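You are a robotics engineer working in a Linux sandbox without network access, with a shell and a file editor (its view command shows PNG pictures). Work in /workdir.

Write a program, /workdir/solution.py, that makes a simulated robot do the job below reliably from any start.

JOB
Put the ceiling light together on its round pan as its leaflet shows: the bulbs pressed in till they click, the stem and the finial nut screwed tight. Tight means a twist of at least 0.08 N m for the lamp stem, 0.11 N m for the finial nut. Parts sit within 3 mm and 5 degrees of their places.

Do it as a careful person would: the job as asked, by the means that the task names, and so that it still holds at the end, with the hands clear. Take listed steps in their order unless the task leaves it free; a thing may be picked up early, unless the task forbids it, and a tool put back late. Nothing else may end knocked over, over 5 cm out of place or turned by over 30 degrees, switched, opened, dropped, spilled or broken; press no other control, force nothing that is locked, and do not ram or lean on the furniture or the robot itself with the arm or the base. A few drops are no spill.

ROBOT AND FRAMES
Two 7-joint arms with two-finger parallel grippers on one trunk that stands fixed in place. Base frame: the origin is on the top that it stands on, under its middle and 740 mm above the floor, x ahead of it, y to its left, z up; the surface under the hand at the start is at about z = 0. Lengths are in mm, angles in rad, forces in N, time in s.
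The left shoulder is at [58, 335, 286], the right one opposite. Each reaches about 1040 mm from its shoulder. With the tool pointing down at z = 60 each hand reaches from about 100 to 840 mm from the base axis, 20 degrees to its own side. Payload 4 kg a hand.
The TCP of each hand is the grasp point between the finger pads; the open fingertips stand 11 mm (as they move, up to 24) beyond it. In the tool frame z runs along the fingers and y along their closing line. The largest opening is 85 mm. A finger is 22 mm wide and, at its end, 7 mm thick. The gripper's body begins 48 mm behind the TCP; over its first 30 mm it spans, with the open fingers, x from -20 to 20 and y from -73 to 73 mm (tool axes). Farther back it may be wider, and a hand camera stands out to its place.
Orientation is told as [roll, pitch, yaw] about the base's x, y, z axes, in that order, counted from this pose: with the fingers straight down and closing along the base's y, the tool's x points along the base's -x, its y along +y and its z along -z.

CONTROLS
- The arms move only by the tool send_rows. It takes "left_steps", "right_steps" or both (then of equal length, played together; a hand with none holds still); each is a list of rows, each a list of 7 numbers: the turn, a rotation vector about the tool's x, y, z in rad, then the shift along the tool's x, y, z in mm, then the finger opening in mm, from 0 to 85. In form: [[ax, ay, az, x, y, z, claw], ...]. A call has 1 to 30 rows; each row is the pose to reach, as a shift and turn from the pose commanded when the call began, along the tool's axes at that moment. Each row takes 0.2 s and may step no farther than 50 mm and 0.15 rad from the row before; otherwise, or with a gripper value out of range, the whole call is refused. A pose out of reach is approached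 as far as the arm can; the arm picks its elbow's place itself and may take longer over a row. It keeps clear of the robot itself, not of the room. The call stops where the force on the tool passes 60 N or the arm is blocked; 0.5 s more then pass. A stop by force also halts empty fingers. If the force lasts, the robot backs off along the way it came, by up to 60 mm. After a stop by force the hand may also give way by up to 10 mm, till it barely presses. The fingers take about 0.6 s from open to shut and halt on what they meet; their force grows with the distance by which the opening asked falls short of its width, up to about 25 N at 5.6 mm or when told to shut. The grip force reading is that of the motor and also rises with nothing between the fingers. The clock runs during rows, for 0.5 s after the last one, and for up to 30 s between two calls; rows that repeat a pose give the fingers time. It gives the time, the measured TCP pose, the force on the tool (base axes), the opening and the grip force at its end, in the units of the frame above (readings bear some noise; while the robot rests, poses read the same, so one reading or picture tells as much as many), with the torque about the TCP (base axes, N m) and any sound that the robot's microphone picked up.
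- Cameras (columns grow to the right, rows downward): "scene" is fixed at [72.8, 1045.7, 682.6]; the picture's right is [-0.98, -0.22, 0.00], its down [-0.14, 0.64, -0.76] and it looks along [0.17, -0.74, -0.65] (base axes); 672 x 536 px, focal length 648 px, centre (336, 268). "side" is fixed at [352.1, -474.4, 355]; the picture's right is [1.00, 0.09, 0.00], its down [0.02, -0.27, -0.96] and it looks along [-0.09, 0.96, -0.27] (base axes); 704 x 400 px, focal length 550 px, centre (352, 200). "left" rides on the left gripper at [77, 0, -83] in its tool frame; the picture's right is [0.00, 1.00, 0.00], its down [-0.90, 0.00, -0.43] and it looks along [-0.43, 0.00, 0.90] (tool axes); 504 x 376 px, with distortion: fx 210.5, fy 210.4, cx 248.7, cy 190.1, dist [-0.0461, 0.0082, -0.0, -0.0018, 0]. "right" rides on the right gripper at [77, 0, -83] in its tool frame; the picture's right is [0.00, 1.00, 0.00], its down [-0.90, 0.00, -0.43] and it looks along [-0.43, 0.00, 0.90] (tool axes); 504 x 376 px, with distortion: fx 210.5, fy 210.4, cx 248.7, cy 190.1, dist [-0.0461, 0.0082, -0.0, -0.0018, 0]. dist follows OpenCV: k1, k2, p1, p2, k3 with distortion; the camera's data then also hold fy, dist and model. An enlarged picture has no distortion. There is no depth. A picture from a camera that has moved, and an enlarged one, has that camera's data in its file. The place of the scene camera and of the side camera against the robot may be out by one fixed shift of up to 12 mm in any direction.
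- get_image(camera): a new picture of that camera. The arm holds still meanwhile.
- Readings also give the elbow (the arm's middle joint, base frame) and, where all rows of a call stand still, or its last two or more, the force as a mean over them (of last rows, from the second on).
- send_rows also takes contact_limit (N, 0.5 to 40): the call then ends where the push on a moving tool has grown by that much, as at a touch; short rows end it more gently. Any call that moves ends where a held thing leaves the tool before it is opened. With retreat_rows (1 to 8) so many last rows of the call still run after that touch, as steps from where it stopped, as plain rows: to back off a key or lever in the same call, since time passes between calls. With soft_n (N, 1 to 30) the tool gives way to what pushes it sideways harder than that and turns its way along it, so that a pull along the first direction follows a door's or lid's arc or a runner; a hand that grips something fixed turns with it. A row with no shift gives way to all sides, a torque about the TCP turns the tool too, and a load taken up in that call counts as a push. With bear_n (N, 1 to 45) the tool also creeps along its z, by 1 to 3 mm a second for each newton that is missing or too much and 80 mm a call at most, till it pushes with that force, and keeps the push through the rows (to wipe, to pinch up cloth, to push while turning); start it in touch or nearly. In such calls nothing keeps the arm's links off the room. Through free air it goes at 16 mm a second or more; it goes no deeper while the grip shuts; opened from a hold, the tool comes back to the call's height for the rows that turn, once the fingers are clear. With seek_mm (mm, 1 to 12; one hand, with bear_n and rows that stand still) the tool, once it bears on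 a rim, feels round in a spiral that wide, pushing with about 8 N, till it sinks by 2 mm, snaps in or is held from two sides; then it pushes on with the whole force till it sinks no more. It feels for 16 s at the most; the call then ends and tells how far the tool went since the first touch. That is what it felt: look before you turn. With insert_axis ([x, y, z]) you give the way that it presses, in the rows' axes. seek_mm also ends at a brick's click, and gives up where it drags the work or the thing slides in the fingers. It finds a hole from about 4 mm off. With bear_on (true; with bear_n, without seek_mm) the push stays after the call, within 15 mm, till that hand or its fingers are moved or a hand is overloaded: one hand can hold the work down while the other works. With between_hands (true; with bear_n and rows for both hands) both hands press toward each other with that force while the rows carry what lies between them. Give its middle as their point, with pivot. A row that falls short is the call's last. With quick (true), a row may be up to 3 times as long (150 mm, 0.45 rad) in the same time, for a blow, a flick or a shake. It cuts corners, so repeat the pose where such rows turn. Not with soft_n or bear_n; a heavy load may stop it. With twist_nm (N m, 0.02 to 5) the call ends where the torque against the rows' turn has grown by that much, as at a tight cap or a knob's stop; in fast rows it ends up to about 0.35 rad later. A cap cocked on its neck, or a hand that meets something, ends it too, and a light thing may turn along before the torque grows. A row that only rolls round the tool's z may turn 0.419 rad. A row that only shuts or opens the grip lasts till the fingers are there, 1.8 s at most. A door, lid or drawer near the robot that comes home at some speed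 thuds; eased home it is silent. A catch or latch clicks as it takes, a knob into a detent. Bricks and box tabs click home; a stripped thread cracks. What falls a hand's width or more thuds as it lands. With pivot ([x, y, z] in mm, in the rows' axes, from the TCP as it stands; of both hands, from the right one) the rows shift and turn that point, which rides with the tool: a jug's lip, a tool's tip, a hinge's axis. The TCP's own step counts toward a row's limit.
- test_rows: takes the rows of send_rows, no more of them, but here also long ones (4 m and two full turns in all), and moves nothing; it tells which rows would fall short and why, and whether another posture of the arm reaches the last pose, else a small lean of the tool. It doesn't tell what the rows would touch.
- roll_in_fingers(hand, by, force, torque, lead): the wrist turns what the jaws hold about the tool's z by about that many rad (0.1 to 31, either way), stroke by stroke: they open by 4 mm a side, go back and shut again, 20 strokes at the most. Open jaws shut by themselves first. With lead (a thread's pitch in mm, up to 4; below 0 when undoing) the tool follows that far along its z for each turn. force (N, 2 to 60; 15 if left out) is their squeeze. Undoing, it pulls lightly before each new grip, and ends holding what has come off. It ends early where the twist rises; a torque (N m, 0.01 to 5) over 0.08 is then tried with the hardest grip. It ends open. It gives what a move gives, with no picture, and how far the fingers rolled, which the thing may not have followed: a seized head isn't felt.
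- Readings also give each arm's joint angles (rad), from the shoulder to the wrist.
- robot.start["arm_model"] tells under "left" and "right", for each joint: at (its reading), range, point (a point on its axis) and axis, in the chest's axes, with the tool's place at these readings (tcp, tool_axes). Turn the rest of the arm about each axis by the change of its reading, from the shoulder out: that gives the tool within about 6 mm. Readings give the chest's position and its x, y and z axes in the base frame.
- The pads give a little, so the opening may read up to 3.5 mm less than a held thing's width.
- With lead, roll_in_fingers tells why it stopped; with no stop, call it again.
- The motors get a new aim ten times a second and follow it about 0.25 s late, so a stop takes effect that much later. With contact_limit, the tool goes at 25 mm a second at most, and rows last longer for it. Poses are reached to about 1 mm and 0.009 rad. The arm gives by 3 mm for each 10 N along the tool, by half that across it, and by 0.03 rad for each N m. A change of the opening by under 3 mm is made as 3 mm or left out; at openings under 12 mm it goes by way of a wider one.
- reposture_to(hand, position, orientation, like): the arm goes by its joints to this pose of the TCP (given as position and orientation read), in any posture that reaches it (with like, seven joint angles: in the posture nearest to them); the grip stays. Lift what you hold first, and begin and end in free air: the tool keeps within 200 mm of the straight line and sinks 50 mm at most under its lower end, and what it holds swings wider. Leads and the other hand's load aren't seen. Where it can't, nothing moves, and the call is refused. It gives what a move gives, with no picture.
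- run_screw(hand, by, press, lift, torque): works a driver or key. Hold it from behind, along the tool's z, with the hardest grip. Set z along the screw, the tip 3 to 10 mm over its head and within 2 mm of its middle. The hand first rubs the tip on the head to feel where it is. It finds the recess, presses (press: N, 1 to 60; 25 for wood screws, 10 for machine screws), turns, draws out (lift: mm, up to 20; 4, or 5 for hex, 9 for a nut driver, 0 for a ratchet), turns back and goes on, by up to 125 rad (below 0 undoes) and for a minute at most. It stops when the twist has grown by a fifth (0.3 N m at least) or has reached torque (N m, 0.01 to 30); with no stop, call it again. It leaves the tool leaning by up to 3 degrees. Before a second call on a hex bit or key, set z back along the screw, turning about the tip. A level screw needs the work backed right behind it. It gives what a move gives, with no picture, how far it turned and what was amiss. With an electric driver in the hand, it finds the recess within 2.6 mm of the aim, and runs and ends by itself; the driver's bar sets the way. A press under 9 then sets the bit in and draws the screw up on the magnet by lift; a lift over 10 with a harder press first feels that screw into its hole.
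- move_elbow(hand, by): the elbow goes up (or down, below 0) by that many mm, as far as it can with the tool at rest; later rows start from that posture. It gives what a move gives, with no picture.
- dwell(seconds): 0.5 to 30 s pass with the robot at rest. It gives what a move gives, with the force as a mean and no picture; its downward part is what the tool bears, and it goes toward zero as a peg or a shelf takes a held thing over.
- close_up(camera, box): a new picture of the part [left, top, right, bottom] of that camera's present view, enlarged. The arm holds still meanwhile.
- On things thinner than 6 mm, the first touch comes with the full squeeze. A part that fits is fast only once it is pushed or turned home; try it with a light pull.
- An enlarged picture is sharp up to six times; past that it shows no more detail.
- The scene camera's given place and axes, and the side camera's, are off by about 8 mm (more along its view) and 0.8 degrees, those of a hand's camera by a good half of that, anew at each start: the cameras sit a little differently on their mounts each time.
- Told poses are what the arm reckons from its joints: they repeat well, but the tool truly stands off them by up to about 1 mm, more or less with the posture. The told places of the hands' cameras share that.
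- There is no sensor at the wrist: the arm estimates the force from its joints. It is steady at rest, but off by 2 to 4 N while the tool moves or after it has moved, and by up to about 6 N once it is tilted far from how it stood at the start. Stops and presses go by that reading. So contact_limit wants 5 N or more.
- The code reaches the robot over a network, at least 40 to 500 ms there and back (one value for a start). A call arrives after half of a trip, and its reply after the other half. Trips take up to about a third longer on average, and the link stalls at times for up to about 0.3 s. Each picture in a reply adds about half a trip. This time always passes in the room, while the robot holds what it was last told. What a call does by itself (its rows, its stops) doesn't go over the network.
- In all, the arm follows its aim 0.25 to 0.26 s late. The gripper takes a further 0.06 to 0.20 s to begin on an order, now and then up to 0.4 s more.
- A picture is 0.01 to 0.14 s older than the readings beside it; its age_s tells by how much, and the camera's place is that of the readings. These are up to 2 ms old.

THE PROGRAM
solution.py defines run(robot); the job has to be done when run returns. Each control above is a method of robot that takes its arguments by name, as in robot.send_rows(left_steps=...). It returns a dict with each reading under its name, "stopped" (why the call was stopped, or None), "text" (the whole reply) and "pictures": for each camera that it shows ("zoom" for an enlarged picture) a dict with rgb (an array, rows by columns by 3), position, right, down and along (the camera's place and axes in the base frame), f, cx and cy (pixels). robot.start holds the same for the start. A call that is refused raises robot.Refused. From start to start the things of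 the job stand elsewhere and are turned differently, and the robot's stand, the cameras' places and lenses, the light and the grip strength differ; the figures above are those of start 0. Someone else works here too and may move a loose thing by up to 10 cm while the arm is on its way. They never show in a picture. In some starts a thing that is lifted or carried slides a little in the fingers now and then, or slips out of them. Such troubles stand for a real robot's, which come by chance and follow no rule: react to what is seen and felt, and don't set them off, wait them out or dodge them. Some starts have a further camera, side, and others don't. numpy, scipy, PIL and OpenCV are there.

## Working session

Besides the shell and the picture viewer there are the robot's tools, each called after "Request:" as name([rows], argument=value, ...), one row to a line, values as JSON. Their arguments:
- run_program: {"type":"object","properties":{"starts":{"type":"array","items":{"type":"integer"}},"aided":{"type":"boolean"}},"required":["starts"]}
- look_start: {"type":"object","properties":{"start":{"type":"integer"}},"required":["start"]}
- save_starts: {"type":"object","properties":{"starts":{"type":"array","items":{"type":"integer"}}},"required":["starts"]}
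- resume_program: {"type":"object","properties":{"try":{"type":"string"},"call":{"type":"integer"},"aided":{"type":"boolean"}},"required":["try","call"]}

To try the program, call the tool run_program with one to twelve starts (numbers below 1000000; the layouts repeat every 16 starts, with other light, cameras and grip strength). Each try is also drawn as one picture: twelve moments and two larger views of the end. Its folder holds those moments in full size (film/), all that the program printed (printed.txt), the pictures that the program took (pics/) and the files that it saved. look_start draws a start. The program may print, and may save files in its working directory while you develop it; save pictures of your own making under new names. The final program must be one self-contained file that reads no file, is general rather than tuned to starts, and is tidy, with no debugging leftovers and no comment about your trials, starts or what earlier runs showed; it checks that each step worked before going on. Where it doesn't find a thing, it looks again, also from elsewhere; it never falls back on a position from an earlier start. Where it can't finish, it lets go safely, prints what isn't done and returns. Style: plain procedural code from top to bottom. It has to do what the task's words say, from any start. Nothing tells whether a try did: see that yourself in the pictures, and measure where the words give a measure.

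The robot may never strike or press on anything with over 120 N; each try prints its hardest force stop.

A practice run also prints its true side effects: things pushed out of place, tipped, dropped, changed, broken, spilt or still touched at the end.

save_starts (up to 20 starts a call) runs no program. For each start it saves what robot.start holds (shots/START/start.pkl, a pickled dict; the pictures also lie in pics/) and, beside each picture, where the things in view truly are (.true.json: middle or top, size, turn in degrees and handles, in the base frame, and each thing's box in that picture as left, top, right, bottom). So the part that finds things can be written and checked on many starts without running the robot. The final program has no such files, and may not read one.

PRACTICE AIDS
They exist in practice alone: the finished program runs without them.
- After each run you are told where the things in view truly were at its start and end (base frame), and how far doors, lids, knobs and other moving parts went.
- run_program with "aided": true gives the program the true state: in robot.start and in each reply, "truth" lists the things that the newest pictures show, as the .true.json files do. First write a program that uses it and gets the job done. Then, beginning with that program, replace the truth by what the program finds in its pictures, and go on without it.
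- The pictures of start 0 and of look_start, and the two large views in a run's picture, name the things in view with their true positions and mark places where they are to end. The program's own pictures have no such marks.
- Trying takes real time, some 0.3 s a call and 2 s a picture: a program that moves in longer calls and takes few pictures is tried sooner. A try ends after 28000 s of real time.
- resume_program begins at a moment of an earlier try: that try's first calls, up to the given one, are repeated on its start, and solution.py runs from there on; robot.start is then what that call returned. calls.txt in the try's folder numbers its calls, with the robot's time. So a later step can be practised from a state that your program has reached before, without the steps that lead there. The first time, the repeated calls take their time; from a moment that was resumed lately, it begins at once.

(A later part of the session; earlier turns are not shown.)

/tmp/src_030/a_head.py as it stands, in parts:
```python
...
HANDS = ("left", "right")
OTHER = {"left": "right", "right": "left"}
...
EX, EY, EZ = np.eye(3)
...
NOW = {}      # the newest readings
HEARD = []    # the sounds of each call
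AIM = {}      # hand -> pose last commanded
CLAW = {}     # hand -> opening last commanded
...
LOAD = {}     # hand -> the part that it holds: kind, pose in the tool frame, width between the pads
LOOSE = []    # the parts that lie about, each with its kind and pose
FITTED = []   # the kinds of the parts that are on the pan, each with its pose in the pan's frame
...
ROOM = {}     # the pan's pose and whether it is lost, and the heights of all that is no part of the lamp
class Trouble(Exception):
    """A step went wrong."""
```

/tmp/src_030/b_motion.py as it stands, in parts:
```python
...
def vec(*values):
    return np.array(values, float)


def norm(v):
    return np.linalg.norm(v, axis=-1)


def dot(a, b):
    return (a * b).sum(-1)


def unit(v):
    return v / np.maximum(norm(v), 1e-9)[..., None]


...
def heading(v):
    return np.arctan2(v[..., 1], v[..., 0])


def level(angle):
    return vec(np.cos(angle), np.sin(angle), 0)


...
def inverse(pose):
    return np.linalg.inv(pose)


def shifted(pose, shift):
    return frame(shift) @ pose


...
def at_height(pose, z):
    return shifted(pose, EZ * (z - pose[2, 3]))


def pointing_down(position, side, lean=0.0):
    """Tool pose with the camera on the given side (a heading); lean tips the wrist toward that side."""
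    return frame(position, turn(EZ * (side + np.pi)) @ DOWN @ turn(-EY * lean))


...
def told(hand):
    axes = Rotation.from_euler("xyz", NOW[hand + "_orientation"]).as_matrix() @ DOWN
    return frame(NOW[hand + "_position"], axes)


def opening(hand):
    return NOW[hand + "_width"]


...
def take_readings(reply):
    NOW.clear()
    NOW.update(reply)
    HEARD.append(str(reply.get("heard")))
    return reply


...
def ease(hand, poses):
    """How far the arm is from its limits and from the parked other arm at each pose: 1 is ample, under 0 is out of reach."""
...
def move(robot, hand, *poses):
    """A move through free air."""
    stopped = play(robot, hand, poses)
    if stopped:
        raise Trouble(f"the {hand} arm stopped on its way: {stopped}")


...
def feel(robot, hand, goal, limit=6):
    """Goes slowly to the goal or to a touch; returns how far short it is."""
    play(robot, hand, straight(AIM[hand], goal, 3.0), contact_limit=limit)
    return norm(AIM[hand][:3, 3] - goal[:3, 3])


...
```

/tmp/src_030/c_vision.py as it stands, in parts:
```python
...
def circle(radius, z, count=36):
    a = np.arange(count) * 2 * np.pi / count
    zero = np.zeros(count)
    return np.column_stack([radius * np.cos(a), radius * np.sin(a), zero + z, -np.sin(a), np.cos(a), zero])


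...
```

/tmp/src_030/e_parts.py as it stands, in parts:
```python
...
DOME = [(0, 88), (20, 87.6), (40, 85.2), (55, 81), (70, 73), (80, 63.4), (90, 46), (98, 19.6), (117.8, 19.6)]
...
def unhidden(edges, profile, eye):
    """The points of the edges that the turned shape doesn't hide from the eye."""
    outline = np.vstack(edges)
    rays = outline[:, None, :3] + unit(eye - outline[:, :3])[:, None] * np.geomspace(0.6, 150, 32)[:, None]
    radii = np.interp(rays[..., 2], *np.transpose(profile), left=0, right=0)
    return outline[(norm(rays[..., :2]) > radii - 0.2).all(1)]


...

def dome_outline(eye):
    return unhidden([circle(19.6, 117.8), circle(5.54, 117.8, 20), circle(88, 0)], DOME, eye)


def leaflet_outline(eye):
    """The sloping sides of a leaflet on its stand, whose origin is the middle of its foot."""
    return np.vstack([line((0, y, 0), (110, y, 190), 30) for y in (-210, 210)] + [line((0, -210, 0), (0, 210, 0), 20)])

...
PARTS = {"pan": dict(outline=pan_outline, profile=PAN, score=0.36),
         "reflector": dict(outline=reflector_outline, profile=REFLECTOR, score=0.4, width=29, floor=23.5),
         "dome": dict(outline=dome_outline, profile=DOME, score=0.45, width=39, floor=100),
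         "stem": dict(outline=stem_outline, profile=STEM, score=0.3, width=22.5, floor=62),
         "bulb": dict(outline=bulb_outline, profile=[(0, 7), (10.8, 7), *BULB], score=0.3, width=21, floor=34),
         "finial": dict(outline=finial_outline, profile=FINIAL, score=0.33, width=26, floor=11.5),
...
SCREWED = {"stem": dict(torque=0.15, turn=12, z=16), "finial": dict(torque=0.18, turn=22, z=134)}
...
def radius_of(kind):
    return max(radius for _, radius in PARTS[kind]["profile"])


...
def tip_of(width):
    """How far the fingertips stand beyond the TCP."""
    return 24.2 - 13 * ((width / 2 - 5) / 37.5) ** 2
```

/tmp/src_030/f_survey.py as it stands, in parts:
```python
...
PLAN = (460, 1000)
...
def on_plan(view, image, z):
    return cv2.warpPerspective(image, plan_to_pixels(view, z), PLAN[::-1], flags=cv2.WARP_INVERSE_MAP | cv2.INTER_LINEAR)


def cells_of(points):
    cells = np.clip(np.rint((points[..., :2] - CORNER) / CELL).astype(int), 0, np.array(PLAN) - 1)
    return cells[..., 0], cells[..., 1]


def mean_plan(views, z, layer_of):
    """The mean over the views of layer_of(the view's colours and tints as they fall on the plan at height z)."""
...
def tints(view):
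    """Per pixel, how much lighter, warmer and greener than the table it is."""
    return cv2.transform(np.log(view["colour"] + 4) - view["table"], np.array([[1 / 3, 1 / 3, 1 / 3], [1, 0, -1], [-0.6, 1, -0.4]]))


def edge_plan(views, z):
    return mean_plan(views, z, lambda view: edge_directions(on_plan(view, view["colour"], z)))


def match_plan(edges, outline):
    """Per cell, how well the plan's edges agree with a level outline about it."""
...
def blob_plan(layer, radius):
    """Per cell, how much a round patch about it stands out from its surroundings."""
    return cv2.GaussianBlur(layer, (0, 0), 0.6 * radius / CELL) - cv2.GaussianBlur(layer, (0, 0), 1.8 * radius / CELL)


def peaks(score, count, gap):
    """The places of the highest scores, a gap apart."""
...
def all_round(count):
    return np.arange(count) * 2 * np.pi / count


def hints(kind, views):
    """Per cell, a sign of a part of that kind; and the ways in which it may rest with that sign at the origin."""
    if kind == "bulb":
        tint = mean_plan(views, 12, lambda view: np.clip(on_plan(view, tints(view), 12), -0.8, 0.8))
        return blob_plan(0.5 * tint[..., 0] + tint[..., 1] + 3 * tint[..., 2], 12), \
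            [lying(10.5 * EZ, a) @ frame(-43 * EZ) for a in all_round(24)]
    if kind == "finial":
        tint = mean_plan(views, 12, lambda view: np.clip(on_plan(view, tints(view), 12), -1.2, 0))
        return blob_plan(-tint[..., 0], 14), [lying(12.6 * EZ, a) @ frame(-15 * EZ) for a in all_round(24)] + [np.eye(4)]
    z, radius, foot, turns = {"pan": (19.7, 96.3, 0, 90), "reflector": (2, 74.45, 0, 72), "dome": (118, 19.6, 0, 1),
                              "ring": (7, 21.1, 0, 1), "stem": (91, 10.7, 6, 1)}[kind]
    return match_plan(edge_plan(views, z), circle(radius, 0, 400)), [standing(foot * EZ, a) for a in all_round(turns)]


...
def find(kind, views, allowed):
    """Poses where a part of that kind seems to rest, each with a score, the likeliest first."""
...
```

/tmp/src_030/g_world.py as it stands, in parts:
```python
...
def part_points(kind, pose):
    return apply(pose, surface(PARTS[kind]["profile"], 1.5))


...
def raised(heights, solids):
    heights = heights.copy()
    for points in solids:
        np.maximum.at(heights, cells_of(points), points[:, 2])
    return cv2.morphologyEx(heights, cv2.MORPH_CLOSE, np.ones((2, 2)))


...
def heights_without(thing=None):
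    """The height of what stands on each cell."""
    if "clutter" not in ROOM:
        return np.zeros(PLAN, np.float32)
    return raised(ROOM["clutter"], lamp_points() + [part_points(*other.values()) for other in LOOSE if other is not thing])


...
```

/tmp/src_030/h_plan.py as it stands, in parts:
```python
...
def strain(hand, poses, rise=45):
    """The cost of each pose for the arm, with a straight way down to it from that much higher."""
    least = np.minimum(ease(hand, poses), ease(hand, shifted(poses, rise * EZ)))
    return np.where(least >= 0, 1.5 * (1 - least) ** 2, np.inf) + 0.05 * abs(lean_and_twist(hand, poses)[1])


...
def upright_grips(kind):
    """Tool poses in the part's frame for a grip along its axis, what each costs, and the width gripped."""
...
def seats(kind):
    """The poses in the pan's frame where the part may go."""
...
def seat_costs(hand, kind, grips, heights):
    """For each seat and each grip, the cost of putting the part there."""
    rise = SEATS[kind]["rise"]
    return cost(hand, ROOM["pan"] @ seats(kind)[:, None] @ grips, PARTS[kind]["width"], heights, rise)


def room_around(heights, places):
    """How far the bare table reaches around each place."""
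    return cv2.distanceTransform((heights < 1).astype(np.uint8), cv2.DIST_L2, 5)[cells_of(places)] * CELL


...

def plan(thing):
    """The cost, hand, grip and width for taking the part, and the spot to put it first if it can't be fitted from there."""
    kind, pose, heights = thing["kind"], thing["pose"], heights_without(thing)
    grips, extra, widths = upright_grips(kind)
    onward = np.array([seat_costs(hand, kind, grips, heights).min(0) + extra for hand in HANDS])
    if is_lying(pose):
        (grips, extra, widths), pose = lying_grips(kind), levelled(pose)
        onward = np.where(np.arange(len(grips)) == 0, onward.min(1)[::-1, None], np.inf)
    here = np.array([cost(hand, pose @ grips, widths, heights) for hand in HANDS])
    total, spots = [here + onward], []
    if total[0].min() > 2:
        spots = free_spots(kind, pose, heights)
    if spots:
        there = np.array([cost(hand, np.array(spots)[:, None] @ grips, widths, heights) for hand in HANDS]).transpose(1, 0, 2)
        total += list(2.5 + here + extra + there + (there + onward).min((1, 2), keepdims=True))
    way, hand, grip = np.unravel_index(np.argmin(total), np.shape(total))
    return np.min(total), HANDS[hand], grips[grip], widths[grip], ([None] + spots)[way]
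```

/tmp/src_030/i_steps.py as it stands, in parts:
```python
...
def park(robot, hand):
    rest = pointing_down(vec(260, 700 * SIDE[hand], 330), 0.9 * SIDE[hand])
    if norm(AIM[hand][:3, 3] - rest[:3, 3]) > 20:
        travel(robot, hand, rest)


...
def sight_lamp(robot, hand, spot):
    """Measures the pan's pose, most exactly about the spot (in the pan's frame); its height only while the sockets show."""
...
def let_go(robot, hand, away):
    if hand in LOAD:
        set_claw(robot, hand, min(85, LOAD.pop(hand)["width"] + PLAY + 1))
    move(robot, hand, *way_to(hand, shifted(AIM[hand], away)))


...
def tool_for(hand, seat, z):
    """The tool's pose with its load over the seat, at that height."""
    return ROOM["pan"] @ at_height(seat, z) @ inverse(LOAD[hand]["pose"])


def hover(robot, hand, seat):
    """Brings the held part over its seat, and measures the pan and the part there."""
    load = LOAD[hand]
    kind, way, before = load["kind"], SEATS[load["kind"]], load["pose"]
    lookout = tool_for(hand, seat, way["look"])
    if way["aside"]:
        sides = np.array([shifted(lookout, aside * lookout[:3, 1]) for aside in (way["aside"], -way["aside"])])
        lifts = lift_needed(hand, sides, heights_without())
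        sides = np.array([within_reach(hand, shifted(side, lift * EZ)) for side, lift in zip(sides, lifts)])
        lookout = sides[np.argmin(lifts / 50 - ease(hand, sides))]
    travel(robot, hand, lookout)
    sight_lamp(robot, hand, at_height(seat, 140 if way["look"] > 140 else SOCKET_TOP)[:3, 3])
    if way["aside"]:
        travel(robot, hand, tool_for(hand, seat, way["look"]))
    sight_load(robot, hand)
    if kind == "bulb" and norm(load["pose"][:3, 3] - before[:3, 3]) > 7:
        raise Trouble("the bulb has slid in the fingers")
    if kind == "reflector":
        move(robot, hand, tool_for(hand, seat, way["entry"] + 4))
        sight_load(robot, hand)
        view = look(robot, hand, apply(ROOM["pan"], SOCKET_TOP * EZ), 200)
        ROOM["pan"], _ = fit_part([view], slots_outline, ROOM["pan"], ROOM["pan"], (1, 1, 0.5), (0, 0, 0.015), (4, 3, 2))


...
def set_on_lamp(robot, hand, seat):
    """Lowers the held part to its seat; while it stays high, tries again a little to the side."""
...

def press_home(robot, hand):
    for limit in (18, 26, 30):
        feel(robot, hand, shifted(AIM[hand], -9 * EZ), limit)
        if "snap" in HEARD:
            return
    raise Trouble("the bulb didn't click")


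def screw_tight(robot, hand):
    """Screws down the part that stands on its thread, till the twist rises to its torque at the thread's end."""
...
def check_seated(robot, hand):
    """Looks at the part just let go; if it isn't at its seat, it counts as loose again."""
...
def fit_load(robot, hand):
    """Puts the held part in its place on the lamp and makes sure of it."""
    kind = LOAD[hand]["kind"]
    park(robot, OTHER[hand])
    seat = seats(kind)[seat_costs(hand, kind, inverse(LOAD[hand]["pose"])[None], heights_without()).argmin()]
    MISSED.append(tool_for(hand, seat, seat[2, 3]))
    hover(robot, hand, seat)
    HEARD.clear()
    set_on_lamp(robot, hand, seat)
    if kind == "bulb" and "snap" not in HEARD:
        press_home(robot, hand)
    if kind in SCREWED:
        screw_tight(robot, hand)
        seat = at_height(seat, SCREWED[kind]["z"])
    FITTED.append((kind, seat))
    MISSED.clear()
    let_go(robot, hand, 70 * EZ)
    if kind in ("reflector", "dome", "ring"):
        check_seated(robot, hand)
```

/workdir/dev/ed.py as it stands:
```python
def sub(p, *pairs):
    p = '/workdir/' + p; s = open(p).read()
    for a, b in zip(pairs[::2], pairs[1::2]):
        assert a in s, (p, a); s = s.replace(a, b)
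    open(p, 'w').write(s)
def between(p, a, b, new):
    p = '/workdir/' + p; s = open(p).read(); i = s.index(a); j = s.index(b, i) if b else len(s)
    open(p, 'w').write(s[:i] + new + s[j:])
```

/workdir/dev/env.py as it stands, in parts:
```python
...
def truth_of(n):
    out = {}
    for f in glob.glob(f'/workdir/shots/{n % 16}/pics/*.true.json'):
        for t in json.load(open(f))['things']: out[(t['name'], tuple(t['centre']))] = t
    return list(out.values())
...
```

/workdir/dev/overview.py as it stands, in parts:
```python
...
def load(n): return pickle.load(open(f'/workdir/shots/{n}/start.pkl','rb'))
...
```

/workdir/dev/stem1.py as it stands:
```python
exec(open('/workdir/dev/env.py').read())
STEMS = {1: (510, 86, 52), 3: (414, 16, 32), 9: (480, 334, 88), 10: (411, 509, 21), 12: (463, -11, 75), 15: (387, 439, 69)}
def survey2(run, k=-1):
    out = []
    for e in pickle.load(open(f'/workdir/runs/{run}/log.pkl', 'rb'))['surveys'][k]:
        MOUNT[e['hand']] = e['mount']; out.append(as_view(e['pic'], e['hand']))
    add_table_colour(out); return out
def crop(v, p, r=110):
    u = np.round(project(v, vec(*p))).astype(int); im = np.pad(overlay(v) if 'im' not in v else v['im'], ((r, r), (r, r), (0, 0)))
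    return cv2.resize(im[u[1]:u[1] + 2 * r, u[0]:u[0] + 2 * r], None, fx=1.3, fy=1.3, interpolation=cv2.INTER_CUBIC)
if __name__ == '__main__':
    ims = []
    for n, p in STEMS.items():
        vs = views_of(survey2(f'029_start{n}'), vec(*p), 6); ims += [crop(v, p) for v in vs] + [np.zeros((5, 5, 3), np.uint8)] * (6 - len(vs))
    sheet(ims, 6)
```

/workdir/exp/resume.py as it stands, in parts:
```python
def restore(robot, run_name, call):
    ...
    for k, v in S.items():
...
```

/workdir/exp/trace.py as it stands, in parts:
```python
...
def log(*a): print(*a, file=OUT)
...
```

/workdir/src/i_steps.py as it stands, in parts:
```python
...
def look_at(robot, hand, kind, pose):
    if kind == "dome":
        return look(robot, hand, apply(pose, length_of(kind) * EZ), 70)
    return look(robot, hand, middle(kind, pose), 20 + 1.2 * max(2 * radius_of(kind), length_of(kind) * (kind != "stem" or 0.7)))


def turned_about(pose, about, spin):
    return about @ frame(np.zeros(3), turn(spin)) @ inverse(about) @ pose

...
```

View /workdir/view/a.png

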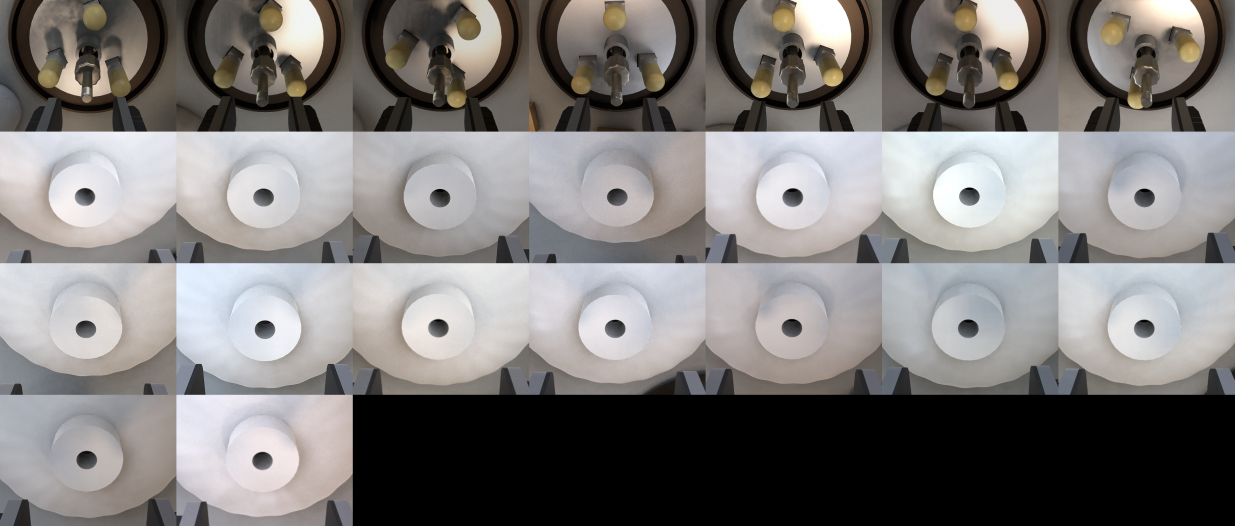

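```bash
cd /workdir && cat dev/ed.py && python3 - <<'EOF'
import sys; sys.path.insert(0, 'dev')
from ed import sub
sub('src/e_parts.py', '''def dome_outline(eye):
    return unhidden([circle(19.6, 117.8), circle(5.54, 117.8, 20), circle(88, 0)], DOME, eye)
''', '''def dome_outline(eye):
    """The edges of the neck and its hole; from far off, the silhouette too."""
    rims = np.array([circle(r, h) for h, r in DOME[:-2]])
    bulge = dot(rims[..., :2] - eye[:2], unit(rims[..., :2])) / (eye[2] - rims[..., 2])
    silhouette = rims[bulge.argmax(0), np.arange(36)] if eye[2] > 350 else rims[0]
    return unhidden([circle(19.6, 117.8), circle(5.54, 117.8), silhouette], DOME, eye)
''')
sub('src/f_survey.py', '''    z, radius, foot, turns = {"pan": (19.7, 96.3, 0, 90), "reflector": (2, 74.45, 0, 72), "dome": (118, 19.6, 0, 1),
                              "ring": (7, 21.1, 0, 1), "stem": (91, 10.7, 6, 1)}[kind]
''', '''    if kind == "dome":
        tint = mean_plan(views, 50, lambda view: np.clip(on_plan(view, tints(view), 50), 0, 0.4))
        neck = np.vstack([circle(19.6, 0, 200), circle(5.54, 0, 200)])
        return 3 * blob_plan(tint[..., 0], 70) + match_plan(edge_plan(views, 118), neck), [np.eye(4)]
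    z, radius, foot, turns = {"pan": (19.7, 96.3, 0, 90), "reflector": (2, 74.45, 0, 72), "ring": (7, 21.1, 0, 1),
                              "stem": (91, 10.7, 6, 1)}[kind]
''')
EOF
cat > dev/dome1.py <<'EOF'
exec(open('/workdir/dev/stem1.py').read().split("if __name__")[0])
import re
runs = sorted(r.split('/')[1] for r in glob.glob('runs/02[678]*/log.pkl') + glob.glob('runs/030*/log.pkl'))
for run in runs[int(sys.argv[1])::2]:
    try: vs = survey2(run, 0)
    except Exception as e: continue
    n = int(run.split('start')[1]); T = [t for t in truth_of(n) if t['name'] == 'dome shade'][0]['centre']
    signs, _ = hints('dome', vs)
    pk = [(round(float(norm(pl[:2] - T[:2]))), round(float(signs[cells_of(pl)]), 2)) for pl in peaks(signs, 4, 20)]
    print(run, pk, [(round(float(norm(p[:2, 3] - T[:2])), 1), round(float(p[2, 3]), 1), round(float(s), 2)) for p, s in find('dome', vs, np.ones(PLAN, bool))][:3], flush=True)
EOF
(python3 dev/dome1.py 0 > /tmp/d0.txt 2>&1 &  python3 dev/dome1.py 1 > /tmp/d1.txt 2>&1; wait); sort /tmp/d0.txt /tmp/d1.txt
```

```text
def sub(p, *pairs):
    p = '/workdir/' + p; s = open(p).read()
    for a, b in zip(pairs[::2], pairs[1::2]):
        assert a in s, (p, a); s = s.replace(a, b)
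    open(p, 'w').write(s)
def between(p, a, b, new):
    p = '/workdir/' + p; s = open(p).read(); i = s.index(a); j = s.index(b, i) if b else len(s)
    open(p, 'w').write(s[:i] + new + s[j:])
026_start32 [(1, 1.33), (51, 0.73), (25, 0.71), (66, 0.69)] [(1.3, 0.7, 0.75), (18.0, 7.4, 0.18), (20.9, 13.2, 0.16)]
026_start33 [(1, 1.24), (39, 0.69), (34, 0.64), (50, 0.63)] [(0.8, 0.4, 0.82), (26.8, 8.3, 0.17), (24.1, 0.9, 0.11)]
026_start34 [(2, 1.28), (44, 0.72), (25, 0.71), (27, 0.65)] [(1.3, 0.8, 0.81), (21.7, 9.4, 0.18), (22.4, 0.1, 0.14)]
026_start35 [(1, 1.26), (32, 0.66), (40, 0.64), (25, 0.62)] [(0.9, 0.3, 0.79), (527.4, 4.6, 0.19), (24.0, 0.2, 0.15)]
026_start38 [(1, 1.17), (41, 0.64), (45, 0.63), (514, 0.58)] [(0.4, 0.4, 0.75), (514.4, 3.9, 0.17), (440.0, 0.7, 0.14)]
026_start39 [(1, 1.26), (25, 0.7), (45, 0.7), (57, 0.66)] [(0.4, 1.1, 0.74), (24.9, -0.1, 0.15), (17.9, 8.2, 0.12)]
026_start42 [(2, 1.32), (43, 0.8), (28, 0.76), (25, 0.75)] [(1.0, 0.2, 0.75), (24.2, 0.3, 0.16), (538.0, -0.1, 0.15)]
027_start48 [(2, 1.34), (49, 0.73), (27, 0.73), (37, 0.71)] [(1.5, 0.4, 0.78), (20.3, 11.9, 0.17), (24.7, 0.7, 0.15)]
027_start52 [(0, 1.16), (38, 0.73), (24, 0.69), (39, 0.69)] [(0.6, 0.0, 0.76), (19.2, 7.5, 0.27), (42.3, 2.5, 0.14)]
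027_start53 [(3, 1.26), (38, 0.77), (52, 0.75), (42, 0.72)] [(1.9, 0.4, 0.76), (16.1, 7.3, 0.14), (23.4, 0.3, 0.14)]
027_start58 [(0, 1.25), (24, 0.74), (44, 0.74), (27, 0.73)] [(0.6, 0.3, 0.71), (23.5, -1.3, 0.18), (22.1, 4.3, 0.14)]
028_start66 [(0, 1.25), (44, 0.71), (24, 0.7), (42, 0.63)] [(0.7, -0.1, 0.73), (24.9, -0.6, 0.15), (23.4, 0.6, 0.12)]
028_start68 [(0, 1.17), (28, 0.72), (38, 0.71), (24, 0.69)] [(0.9, 0.7, 0.79), (17.8, 8.1, 0.32), (43.4, 6.5, 0.13)]
028_start69 [(0, 1.23), (48, 0.74), (39, 0.72), (36, 0.71)] [(0.6, 1.2, 0.74), (24.6, 1.0, 0.15), (39.4, 1.6, 0.15)]
028_start70 [(1, 1.19), (40, 0.65), (514, 0.63), (43, 0.62)] [(1.0, 0.8, 0.78), (513.5, 1.9, 0.19), (526.7, 11.7, 0.15)]
028_start71 [(1, 1.25), (26, 0.7), (45, 0.69), (44, 0.65)] [(1.6, 0.8, 0.76), (26.8, 8.7, 0.16), (20.7, 7.6, 0.1)]
028_start72 [(1, 1.22), (42, 0.71), (26, 0.68), (57, 0.64)] [(0.7, 0.8, 0.76), (20.8, 7.6, 0.1), (38.2, 8.4, 0.1)]
028_start75 [(1, 1.26), (51, 0.67), (38, 0.66), (38, 0.64)] [(0.6, 0.2, 0.77), (505.9, 8.6, 0.18), (24.6, -0.1, 0.15)]
030_start76 [(1, 1.2), (46, 0.66), (38, 0.63), (45, 0.61)] [(1.2, 0.4, 0.75), (17.8, 9.8, 0.15), (499.7, -0.8, 0.14)]
030_start77 [(2, 1.16), (27, 0.63), (497, 0.58), (44, 0.57)] [(0.9, 1.1, 0.74), (494.8, 4.4, 0.17), (21.0, 9.8, 0.17)]
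030_start78 [(2, 1.21), (45, 0.68), (45, 0.66), (56, 0.64)] [(1.0, 0.7, 0.78), (24.4, -0.3, 0.16), (41.0, 7.8, 0.09)]
030_start79 [(2, 1.36), (38, 0.77), (47, 0.71), (28, 0.71)] [(1.5, -0.6, 0.8), (29.6, -0.3, 0.12), (19.4, 9.0, 0.12)]
030_start80 [(1, 1.22), (51, 0.72), (25, 0.7), (67, 0.67)] [(0.7, 0.9, 0.71), (28.3, 4.0, 0.17), (17.5, 4.5, 0.15)]
030_start81 [(1, 1.22), (39, 0.7), (40, 0.65), (49, 0.63)] [(0.9, 0.7, 0.78), (28.0, 6.8, 0.18), (21.3, 2.7, 0.11)]
030_start83 [(1, 1.27), (24, 0.65), (40, 0.64), (39, 0.64)] [(1.0, -0.1, 0.8), (531.1, 3.5, 0.17), (24.8, 0.4, 0.17)]
030_start89 [(0, 0.93), (46, 0.59), (38, 0.57), (26, 0.55)] [(1.6, -0.1, 0.55), (29.3, 3.9, 0.11), (38.5, 1.8, 0.1)]
```

```bash
cd /workdir && python3 - <<'EOF'
import sys; sys.path.insert(0, 'dev')
from ed import sub
sub('src/e_parts.py', 'profile=DOME, score=0.45', 'profile=DOME, score=0.37')
sub('src/h_plan.py', '''def plan(thing):
''', '''def handier_place(hand):
    """The small shift of the pan, over bare table, that lets a hand stand plumb over it at ease; mostly none."""
    shifts = np.array([np.zeros(3)] + [radius * level(a) for radius in (20, 30, 38) for a in all_round(24)])
    grips, total = upright_grips("stem")[0], []
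    stems = [thing["pose"] @ grips for thing in LOOSE if thing["kind"] == "stem"]
    for arm in HANDS:
        relay = 2.5 * any(np.isinf(strain(arm, stem)).all() for stem in stems)
        total.append([relay + strain(arm, shifted(ROOM["pan"] @ seats("stem")[0] @ grips, shift), 60).min() for shift in shifts])
    heights = raised(ROOM["clutter"], [part_points(*thing.values()) for thing in LOOSE])
    possible = room_around(heights, ROOM["pan"][:3, 3] + shifts) > radius_of("pan") + 4
    possible &= ease(hand, np.array([shifted(AIM[hand], shift) for shift in shifts])) > 0
    return shifts[np.argmin(np.where(possible, np.min(total, 0) + norm(shifts) / 40, np.inf))]


def plan(thing):
''')
EOF
cat > dev/pan3.py <<'EOF'
exec(open('/workdir/dev/env.py').read())
for run in sorted(glob.glob('runs/02[678]*/log.pkl') + glob.glob('runs/030*/log.pkl')):
    D = pickle.load(open(run, 'rb'))['states']
    S = [s for s in D.values() if any(l['kind'] == 'reflector' for l in s['LOAD'].values())]
    if not S: continue
    S = S[0]
    for k in ('LOOSE', 'FITTED'): globals()[k][:] = S[k]
    ROOM.update(S['ROOM']); LOAD.clear(); LOAD.update(S['LOAD']); hand = next(iter(LOAD))
    AIM[hand] = tool_for(hand, seats('reflector')[0], 8)
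    heights = raised(ROOM["clutter"], [part_points(*thing.values()) for thing in LOOSE])
    print(run.split('/')[1], int(run.split('/')[1][9:]) % 16, hand, ROOM['pan'][:2, 3].round(), handier_place(hand).round(), room_around(heights, ROOM['pan'][:3, 3]).round())
EOF
python3 dev/pan3.py
```

```text
026_start32 0 right [238. 350.] [38.  0.  0.] 125.0
026_start33 1 left [291. 114.] [ -0. -20.   0.] 102.0
026_start34 2 left [226. 101.] [0. 0. 0.] 175.0
026_start35 3 left [306.  11.] [0. 0. 0.] 140.0
026_start38 6 left [305.  10.] [0. 0. 0.] 146.0
026_start39 7 left [286. 137.] [0. 0. 0.] 144.0
026_start42 10 left [224. 466.] [14. 14.  0.] 156.0
027_start48 0 right [239. 350.] [38.  0.  0.] 125.0
027_start52 4 left [277. 495.] [0. 0. 0.] 142.0
027_start53 5 left [276. 439.] [0. 0. 0.] 143.0
027_start58 10 left [222. 467.] [14. 14.  0.] 156.0
028_start66 2 left [227. 102.] [0. 0. 0.] 175.0
028_start68 4 left [277. 494.] [0. 0. 0.] 138.0
028_start69 5 left [275. 439.] [0. 0. 0.] 142.0
028_start70 6 left [306.  10.] [0. 0. 0.] 148.0
028_start71 7 left [287. 136.] [0. 0. 0.] 144.0
028_start72 8 left [262. 149.] [0. 0. 0.] 130.0
028_start75 11 left [238.  20.] [0. 0. 0.] 143.0
030_start76 12 left [311.  33.] [0. 0. 0.] 142.0
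030_start77 13 left [217.  -9.] [0. 0. 0.] 146.0
030_start78 14 left [288. 380.] [0. 0. 0.] 141.0
030_start79 15 left [256. 459.] [0. 0. 0.] 120.0
030_start80 0 right [238. 350.] [38.  0.  0.] 125.0
030_start81 1 left [290. 113.] [ -0. -20.   0.] 103.0
030_start83 3 left [306.   9.] [0. 0. 0.] 140.0
030_start89 9 left [298. 421.] [0. 0. 0.] 128.0
```

```bash
cd /workdir && python3 - <<'EOF'
import sys; sys.path.insert(0, 'dev')
from ed import sub
sub('src/h_plan.py', '''    possible &= ease(hand, np.array([shifted(AIM[hand], shift) for shift in shifts])) > 0
    return shifts[np.argmin(np.where(possible, np.min(total, 0) + norm(shifts) / 40, np.inf))]
''', '''    possible &= ease(hand, np.array([shifted(AIM[hand], shift) for shift in shifts])) > 0
    return shifts[np.argmin(np.where(possible | (norm(shifts) == 0), np.min(total, 0) + norm(shifts) / 40, np.inf))]
''')
sub('src/i_steps.py', '''def press_home(robot, hand):
''', '''def slide_lamp(robot, hand, shift):
    """Slides the lamp on the table by the held reflector, whose holes sit over the sockets."""
    if shift.any():
        start = shifted(AIM[hand], 2 * EZ)
        move(robot, hand, start)
        feel(robot, hand, shifted(start, shift), 15)
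        ROOM["pan"] = shifted(ROOM["pan"], (AIM[hand] - start)[:3, 3] * vec(1, 1, 0))


def press_home(robot, hand):
''', '''    if kind == "bulb" and "snap" not in HEARD:
''', '''    if kind == "reflector":
        slide_lamp(robot, hand, handier_place(hand))
    if kind == "bulb" and "snap" not in HEARD:
''')
EOF
cat > exp/e1.py <<'EOF'

def _run(robot):
    restore(robot, '030_start89', 402)
    hand = 'left'; kind = 'stem'
    park(robot, OTHER[hand])
    seat = seats(kind)[seat_costs(hand, kind, inverse(LOAD[hand]["pose"])[None], heights_without()).argmin()]
    hover(robot, hand, seat)
    set_on_lamp(robot, hand, seat)
    load, turned = LOAD.pop(hand), 0
    side = heading(AIM[hand][:3, 0])
    for _ in range(20):
        reply = take_readings(robot.roll_in_fingers(hand=hand, by=1.5, force=20, lead=1.5, torque=0.15))
        log(reply['text'][-300:] if _ == 0 else '', NOW['left_joint angles'], NOW['left_ft_torque'])
        AIM[hand], CLAW[hand], turned = told(hand), opening(hand), turned + reply["fingers rolled"]
        if "torque asked" in str(reply["stopped"]): break
        move(robot, hand, pointing_down(vec(*ROOM["pan"][:2, 3], AIM[hand][2, 3]), side))
    log('turned', turned)
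    FITTED.append((kind, at_height(seat, 16)))
    let_go(robot, hand, 70 * EZ)
    sight_lamp(robot, hand, 140 * EZ)
EOF
python3 build.py exp/trace.py exp/resume.py exp/e1.py; sed -n 400,414p runs/030_start89/calls.txt | cut -c1-200
```

```text
400 708.6 s send_rows
401 710.1 s send_rows
402 711.7 s send_rows
403 714.1 s send_rows
404 715.1 s send_rows
405 715.3 s close_up
406 715.6 s close_up
407 716.4 s close_up
408 717.8 s send_rows
409 721.2 s send_rows
410 758.2 s roll_in_fingers
411 759.1 s send_rows
412 811.7 s roll_in_fingers
413 812.8 s send_rows
414 813.8 s send_rows
```

Request:
resume_program(try="030_start89", call=402)

```text
start 89: the program ran to its end; ended at 864 s after 36 calls; force stops 0; side effects: none; picture: runs/031_start89/film.png
truly, at the start (base frame, mm): lamp pan middle [299.0, 421.0, 15.0], turned -79.0 degrees; reflector middle [249.0, 135.0, 20.0], turned -178.0 degrees; dome shade middle [230.0, 684.0, 59.0], turned 39.0 degrees; trim ring middle [466.0, 484.0, 4.0], turned 78.0 degrees; light bulb middle [259.0, 268.0, 11.0], turned 173.0 degrees; light bulb middle [414.0, 39.0, 11.0], turned 30.0 degrees; light bulb middle [366.0, 234.0, 11.0], turned -176.0 degrees; lamp stem middle [471.0, 338.0, 68.0], turned -101.0 degrees; finial nut middle [490.0, 678.0, 13.0], turned 33.0 degrees; sign post middle [355.0, -20.0, 47.0], turned -90.0 degrees; zero tile middle [359.0, -108.0, 38.0], turned -90.0 degrees; ball cap middle [270.0, -25.0, 18.0], turned -90.0 degrees; nine tile middle [359.0, -160.0, 38.0], turned -90.0 degrees; five tile middle [359.0, -212.0, 38.0], turned -90.0 degrees; bulb block middle [420.0, 210.0, 9.0], turned -90.0 degrees; leaflet middle [613.0, 363.0, 133.0], turned -90.0 degrees
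truly, at the end (base frame, mm): lamp pan middle [300.0, 422.0, 15.0], turned -80.0 degrees; reflector middle [300.0, 422.0, 28.0], turned -79.0 degrees; dome shade middle [230.0, 684.0, 59.0], turned 39.0 degrees; trim ring middle [466.0, 484.0, 4.0], turned 78.0 degrees; light bulb middle [315.0, 462.0, 50.0], turned -78.0 degrees; light bulb middle [258.0, 414.0, 50.0], turned -80.0 degrees; light bulb middle [328.0, 389.0, 50.0], turned -80.0 degrees; lamp stem middle [300.0, 422.0, 78.0], turned -74.0 degrees; finial nut middle [490.0, 678.0, 13.0], turned 33.0 degrees; stem block middle [471.0, 338.0, 13.0], turned -101.0 degrees; bulb block middle [420.0, 210.0, 9.0], turned -90.0 degrees; leaflet middle [613.0, 363.0, 133.0], turned -90.0 degrees; six tile middle [359.0, -472.0, 38.0], turned -90.0 degrees; three tile middle [359.0, -420.0, 38.0], turned -90.0 degrees
```

```bash
cd /workdir && cut -c1-260 runs/031_start89/log.txt
```

```text
   #403 714.3 send l [299.2, 419.8, 221.1] [-0.0, 0.0, -2.7] w22.5 F[-1.1, 1.5, -0.2] q3 -0.2 q7 -0.1  
   #404 715.4 send l [299.7, 419.8, 165.1] [-0.0, 0.0, -2.7] w22.5 F[-1.3, 2.0, -1.1] q3 -0.2 q7 -0.1  
      fit f405_000_sight_lamp share 0.62 [298.3, 421.0, -0.5] [-0.0, -0.0, -79.6] moved [-0.6, 0.1, 0.0]
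      fit f406_001_sight_lamp share 0.41 [298.6, 421.1, -0.5] [-0.0, -0.0, -79.7] moved [0.3, 0.1, -0.0]
      fit f407_002_sight_load share 0.82 [297.0, 419.7, 78.0] [0.3, -0.0, 25.2] moved [-2.3, -1.0, -1.2]
      fit f407_003_sight_load share 0.82 [297.0, 419.7, 78.0] [0.3, -0.0, 25.2] moved [-0.3, -0.0, -0.4]
      fit f407_004_sight_load share 0.82 [297.0, 419.7, 78.0] [0.3, -0.0, 25.2] moved [-0.3, -0.0, -0.4]
      rel [-2.5, -0.1, 87.0] [-179.9, 0.0, 0.2]
   #408 718.2 send l [301.7, 421.3, 139.0] [0.0, 0.0, -2.7] w22.0 F[-0.5, 0.7, -0.3] q3 -0.1 q7 -0.1  
   #409 721.2 send{'contact_limit': 6} l [301.3, 421.8, 112.4] [0.0, 0.0, -2.7] w22.0 F[-0.8, 1.0, -2.5] q3 -0.1 q7 -0.1 stopped in row 11 (left hand): touch 
   #410 722.7 send{'contact_limit': 6} l [300.4, 421.0, 105.3] [0.0, 0.0, -2.7] w22.0 F[-2.8, 0.9, 1.2] q3 -0.1 q7 -0.1 stopped in row 4 (left hand): touch 
   high stem -1.2
   #411 729.9 roll l [300.5, 420.3, 105.2] [0.0, 0.0, 2.09] w32.8 F[-0.2, 1.9, -0.8] q3 -0.4 q7 1.1  {'fingers rolled': 1.501, 'strokes': 2}
0.29, -0.24, 0.05]
right_width: 29.5
right_gripper_force: 0.1
right_joint angles: [-1.082, 0.269, -0.005, 1.473, 0.0, 1.398, 0.182]
right_elbow: [108.0, -431.0, 692.1]
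chest position: [-0.0, -0.1, 285.9]
chest axes: [[1.0, 0.0, 0.0], [0.0, 1.0, 0.0], [0.0, 0.0, 1.0]]
fingers rolled: 1.501
strokes: 2 [-0.731, 0.3, -0.438, 2.375, 0.25, 0.51, 1.143] [-0.31, 0.05, 0.04]
   #412 732.9 send l [298.6, 420.7, 104.7] [0.0, 0.01, -2.7] w32.8 F[-2.1, 2.3, -1.2] q3 -0.0 q7 -0.1  
   #413 740.4 roll l [298.9, 420.9, 104.7] [-0.0, 0.0, 2.08] w32.8 F[-2.4, 1.3, 0.2] q3 -0.4 q7 1.2  {'fingers rolled': 1.501, 'strokes': 2}
 [-0.672, 0.286, -0.358, 2.386, 0.201, 0.494, 1.215] [-0.12, -0.34, 0.1]
   #414 743.2 send l [298.9, 420.9, 104.9] [-0.0, 0.0, -2.7] w32.8 F[-1.1, 1.6, 0.4] q3 0.1 q7 -0.1  
   #415 750.9 roll l [299.1, 420.9, 104.7] [0.0, -0.0, 2.08] w34.5 F[-1.4, 3.0, 0.4] q3 -0.3 q7 1.2  {'fingers rolled': 1.501, 'strokes': 2}
 [-0.648, 0.284, -0.339, 2.384, 0.201, 0.496, 1.206] [-0.46, -0.19, 0.03]
   #416 753.8 send l [298.6, 421.1, 104.2] [0.0, 0.0, -2.69] w34.5 F[-2.3, 2.6, -0.1] q3 0.1 q7 -0.0  
   #417 761.3 roll l [299.0, 421.0, 103.9] [0.0, -0.0, 2.09] w32.5 F[-2.9, 2.6, 0.8] q3 -0.3 q7 1.2  {'fingers rolled': 1.501, 'strokes': 2}
 [-0.637, 0.286, -0.326, 2.386, 0.197, 0.492, 1.204] [-0.36, -0.38, 0.1]
   #418 764.2 send l [298.6, 421.0, 103.9] [0.0, -0.0, -2.7] w32.5 F[-2.0, 2.0, -1.2] q3 0.1 q7 -0.0  
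   #419 772.1 roll l [298.2, 420.9, 103.8] [0.0, 0.0, 2.08] w34.0 F[-1.1, 2.1, -0.7] q3 -0.3 q7 1.2  {'fingers rolled': 1.501, 'strokes': 2}
 [-0.637, 0.286, -0.323, 2.388, 0.19, 0.492, 1.218] [-0.23, -0.15, 0.05]
   #420 775.0 send l [299.2, 421.1, 103.7] [0.0, 0.0, -2.7] w34.0 F[-2.1, 2.3, -0.5] q3 0.1 q7 -0.0  
   #421 782.5 roll l [299.1, 421.0, 103.5] [0.0, 0.0, 2.09] w32.8 F[-1.1, 0.6, -0.7] q3 -0.3 q7 1.2  {'fingers rolled': 1.501, 'strokes': 2}
 [-0.635, 0.288, -0.318, 2.388, 0.183, 0.487, 1.223] [-0.11, -0.15, 0.01]
   #422 785.4 send l [298.5, 421.1, 103.2] [-0.0, 0.0, -2.7] w32.8 F[-1.0, 2.0, -0.5] q3 0.1 q7 -0.0  
   #423 792.9 roll l [298.7, 421.2, 102.9] [-0.0, -0.0, 2.08] w32.8 F[-2.0, 0.4, 1.4] q3 -0.3 q7 1.2  {'fingers rolled': 1.501, 'strokes': 2}
 [-0.62, 0.286, -0.305, 2.389, 0.192, 0.483, 1.216] [-0.07, -0.15, -0.03]
   #424 795.8 send l [298.7, 421.0, 103.0] [0.0, -0.0, -2.69] w32.8 F[-2.5, 1.7, -1.8] q3 0.1 q7 -0.0  
   #425 803.4 roll l [298.6, 421.3, 102.9] [0.0, -0.0, 2.09] w34.5 F[-2.9, 2.8, 0.3] q3 -0.3 q7 1.2  {'fingers rolled': 1.501, 'strokes': 2}
 [-0.618, 0.288, -0.302, 2.386, 0.185, 0.489, 1.222] [-0.45, -0.39, 0.04]
   #426 806.3 send l [298.2, 420.9, 103.0] [0.0, 0.0, -2.69] w34.5 F[-1.3, 1.9, 0.4] q3 0.1 q7 -0.0  
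   #427 813.8 roll l [298.5, 421.8, 102.6] [0.0, 0.0, 2.09] w32.5 F[-0.8, 2.5, 0.5] q3 -0.3 q7 1.2  {'fingers rolled': 1.501, 'strokes': 2}
 [-0.62, 0.288, -0.298, 2.388, 0.178, 0.487, 1.232] [-0.4, 0.0, -0.02]
   #428 816.7 send l [299.1, 420.7, 102.4] [0.0, 0.0, -2.7] w32.5 F[-2.7, 2.9, -1.1] q3 0.1 q7 -0.0  
   #429 824.2 roll l [298.9, 421.1, 102.8] [0.0, 0.0, 2.08] w34.0 F[-1.4, 2.2, 0.7] q3 -0.3 q7 1.2  {'fingers rolled': 1.501, 'strokes': 2}
 [-0.621, 0.286, -0.297, 2.389, 0.169, 0.483, 1.248] [-0.4, -0.17, -0.01]
   #430 827.1 send l [298.7, 420.7, 102.5] [-0.0, 0.0, -2.7] w34.0 F[-1.7, 1.9, 0.8] q3 0.1 q7 -0.0  
   #431 834.7 roll l [298.6, 421.5, 102.2] [0.0, 0.0, 2.08] w34.0 F[-1.9, 2.1, 0.1] q3 -0.3 q7 1.2  {'fingers rolled': 1.501, 'strokes': 2}
 [-0.611, 0.288, -0.288, 2.389, 0.175, 0.482, 1.239] [-0.25, -0.29, 0.0]
   #432 837.6 send l [299.2, 420.8, 102.2] [0.0, 0.0, -2.7] w34.0 F[-3.6, 1.5, 0.4] q3 0.1 q7 -0.0  
   #433 845.1 roll l [299.0, 421.1, 101.9] [0.0, 0.0, 2.09] w32.5 F[-1.5, 2.6, -0.3] q3 -0.3 q7 1.2  {'fingers rolled': 1.501, 'strokes': 2}
 [-0.606, 0.288, -0.284, 2.389, 0.171, 0.48, 1.234] [-0.38, -0.19, 0.02]
   #434 848.0 send l [299.0, 421.0, 102.0] [-0.0, 0.0, -2.7] w32.5 F[-1.2, 1.0, -1.0] q3 0.1 q7 0.0  
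   #435 861.9 roll l [298.6, 420.7, 101.6] [-0.0, 0.0, -2.77] w34.0 F[-1.8, 1.4, -0.3] q3 0.1 q7 0.1 the twist at the wrist rose to the torque asked for {'fingers rolled': 0.82, 'strokes': 2}
 [-0.279, 0.265, 0.103, 2.407, -0.052, 0.464, 0.058] [-0.18, -0.26, 0.05]
turned 18.831999999999997
   #436 863.0 send l [298.3, 420.1, 172.1] [-0.0, 0.01, -2.77] w34.0 F[-1.3, 2.5, -0.4] q3 0.1 q7 0.0  
      fit f437_005_sight_lamp share 0.72 [298.7, 421.4, -0.5] [-0.0, -0.0, -79.5] moved [0.1, 0.4, -0.0]
      fit f438_006_sight_lamp share 0.52 [298.7, 421.6, -0.5] [-0.0, -0.0, -79.8] moved [-0.1, 0.2, -0.0]
```

```bash
cd /workdir && python3 - <<'EOF'
import sys; sys.path.insert(0, 'dev')
from ed import sub, between
between('src/i_steps.py', 'def screw_tight(', 'def check_seated(', '''def screw_tight(robot, hand):
    """Screws down the part that stands on its thread, till the twist rises to its torque at the thread's end.
    The strokes are short, since in long ones the arm wanders and drags the lamp."""
    load, side, turned = LOAD.pop(hand), heading(AIM[hand][:3, 0]), 0
    kind = load["kind"]
    z = AIM[hand][2, 3] - max(0, inverse(load["pose"])[2, 3] - tip_of(load["width"]) - PARTS[kind]["floor"])
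    for _ in range(32):
        reply = take_readings(robot.roll_in_fingers(hand=hand, by=1.5, force=20, lead=1.5, torque=SCREWED[kind]["torque"]))
        AIM[hand], CLAW[hand], turned = told(hand), opening(hand), turned + reply["fingers rolled"]
        if "torque asked" in str(reply["stopped"]) and turned > SCREWED[kind]["turn"]:
            return
        move(robot, hand, pointing_down(vec(*ROOM["pan"][:2, 3], z - 0.2 * turned), side))
    raise Trouble(f"the {kind} didn't come tight")


''')
EOF
ls runs/030_start79/film | tr '\n' ' '; python3 -c "
from PIL import Image; im = Image.open('runs/030_start89/film.png'); print(im.size)"; cat start0/pics/000_scene.json | head -c 600; echo; cat shots/0/pics/*scene*.true.json | head -c 2500
```

```text
00_0s.png 01_36s.png 02_60s.png 03_97s.png 04_161s.png 05_202s.png 06_283s.png 07_361s.png 08_497s.png 09_739s.png 10_826s.png 11_945s.png (1280, 1000)
{"position": [72.8, 1045.7, 682.6], "right": [-0.9754, -0.2203, 0.0], "down": [-0.1435, 0.6357, -0.7585], "along": [0.1671, -0.7399, -0.6517], "f": 648.1, "cx": 336.0, "cy": 268.0, "age_s": 0.022}
{"time_s": 0.0, "things": [{"name": "lamp pan", "centre": [238.0, 350.0, 15.0], "size": [200.0, 200.0, 30.0], "yaw": -96.0, "tilt": 0, "foot_top_z": [0.0, 30.0], "box": [263, 255, 396, 351]}, {"name": "reflector", "centre": [143.0, 122.0, 20.0], "size": [146.0, 146.0, 40.0], "yaw": 164.0, "tilt": 0, "foot_top_z": [0.0, 40.0], "box": [368, 201, 428, 251]}, {"name": "dome shade", "centre": [174.0, 603.0, 59.0], "size": [176.0, 176.0, 118.0], "yaw": 10.0, "tilt": 0, "foot_top_z": [0.0, 118.0], "box": [261, 369, 410, 521]}, {"name": "trim ring", "centre": [421.0, 505.0, 4.0], "size": [42.0, 40.0, 8.0], "yaw": -91.0, "tilt": 0, "foot_top_z": [0.0, 8.0], "box": [160, 348, 192, 373]}, {"name":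 "light bulb", "centre": [417.0, 504.0, 19.0], "size": [21.0, 21.0, 61.0], "yaw": 83.0, "tilt": 90, "foot_top_z": [8.0, 29.0], "box": [161, 334, 191, 371]}, {"name": "light bulb", "centre": [521.0, 134.0, 11.0], "size": [21.0, 21.0, 61.0], "yaw": -31.0, "tilt": 90, "foot_top_z": [0.0, 21.0], "box": [197, 188, 211, 212]}, {"name": "light bulb", "centre": [296.0, 121.0, 11.0], "size": [21.0, 21.0, 61.0], "yaw": -180.0, "tilt": 90, "foot_top_z": [-2.0, 24.0], "box": [317, 198, 334, 223]}, {"name": "lamp stem", "centre": [419.0, 375.0, 68.0], "size": [23.0, 22.0, 124.0], "yaw": -105.0, "tilt": 0, "foot_top_z": [6.0, 131.0], "box": [195, 230, 214, 291]}, {"name": "finial nut", "centre": [480.0, 286.0, 13.0], "size": [27.0, 25.0, 39.0], "yaw": 6.0, "tilt": 90, "foot_top_z": [0.0, 25.0], "box": [184, 245, 199, 265]}, {"name": "sign post", "centre": [355.0, -20.0, 47.0], "size": [22.0, 21.0, 93.0], "yaw": -90.0, "tilt": 0, "foot_top_z": [0.0, 93.0], "box": [306, 128, 318, 174]}, {"name": "zero tile", "centre": [359.0, -108.0, 38.0], "size": [42.0, 9.0, 66.0], "yaw": -90.0, "tilt": 0, "foot_top_z": [5.0, 71.0], "box": [315, 113, 324, 148]}, {"name": "ball cap", "centre": [270.0, -25.0, 18.0], "size": [25.0, 25.0, 36.0], "yaw": -90.0, "tilt": 0, "foot_top_z": [0.0, 36.0], "box": [349, 158, 362, 177]}, {"name": "nine tile", "centre": [359.0, -160.0, 38.0], "size": [42.0, 9.0, 66.0], "yaw": -90.0, "tilt": 0, "foot_top_z": [5.0, 71.0], "box": [321, 102, 329, 136]}, {"name": "bulb block", "centre": [420.0, 210.0, 9.0], "size": [144.0, 48.0, 18.0], "yaw": -90.0, "tilt": 0, "foot_top_z": [0.0, 18.0], "box": [215, 203, 269, 263]}, {"name": "five tile", "centre": [359.0, -212.0, 38.0], "size": [42.0, 9.0, 66.0], "yaw": -90.0, "tilt": 0, "foot_top_z": [5.0, 71.0], "box": [326, 92, 334, 124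]}, 
```

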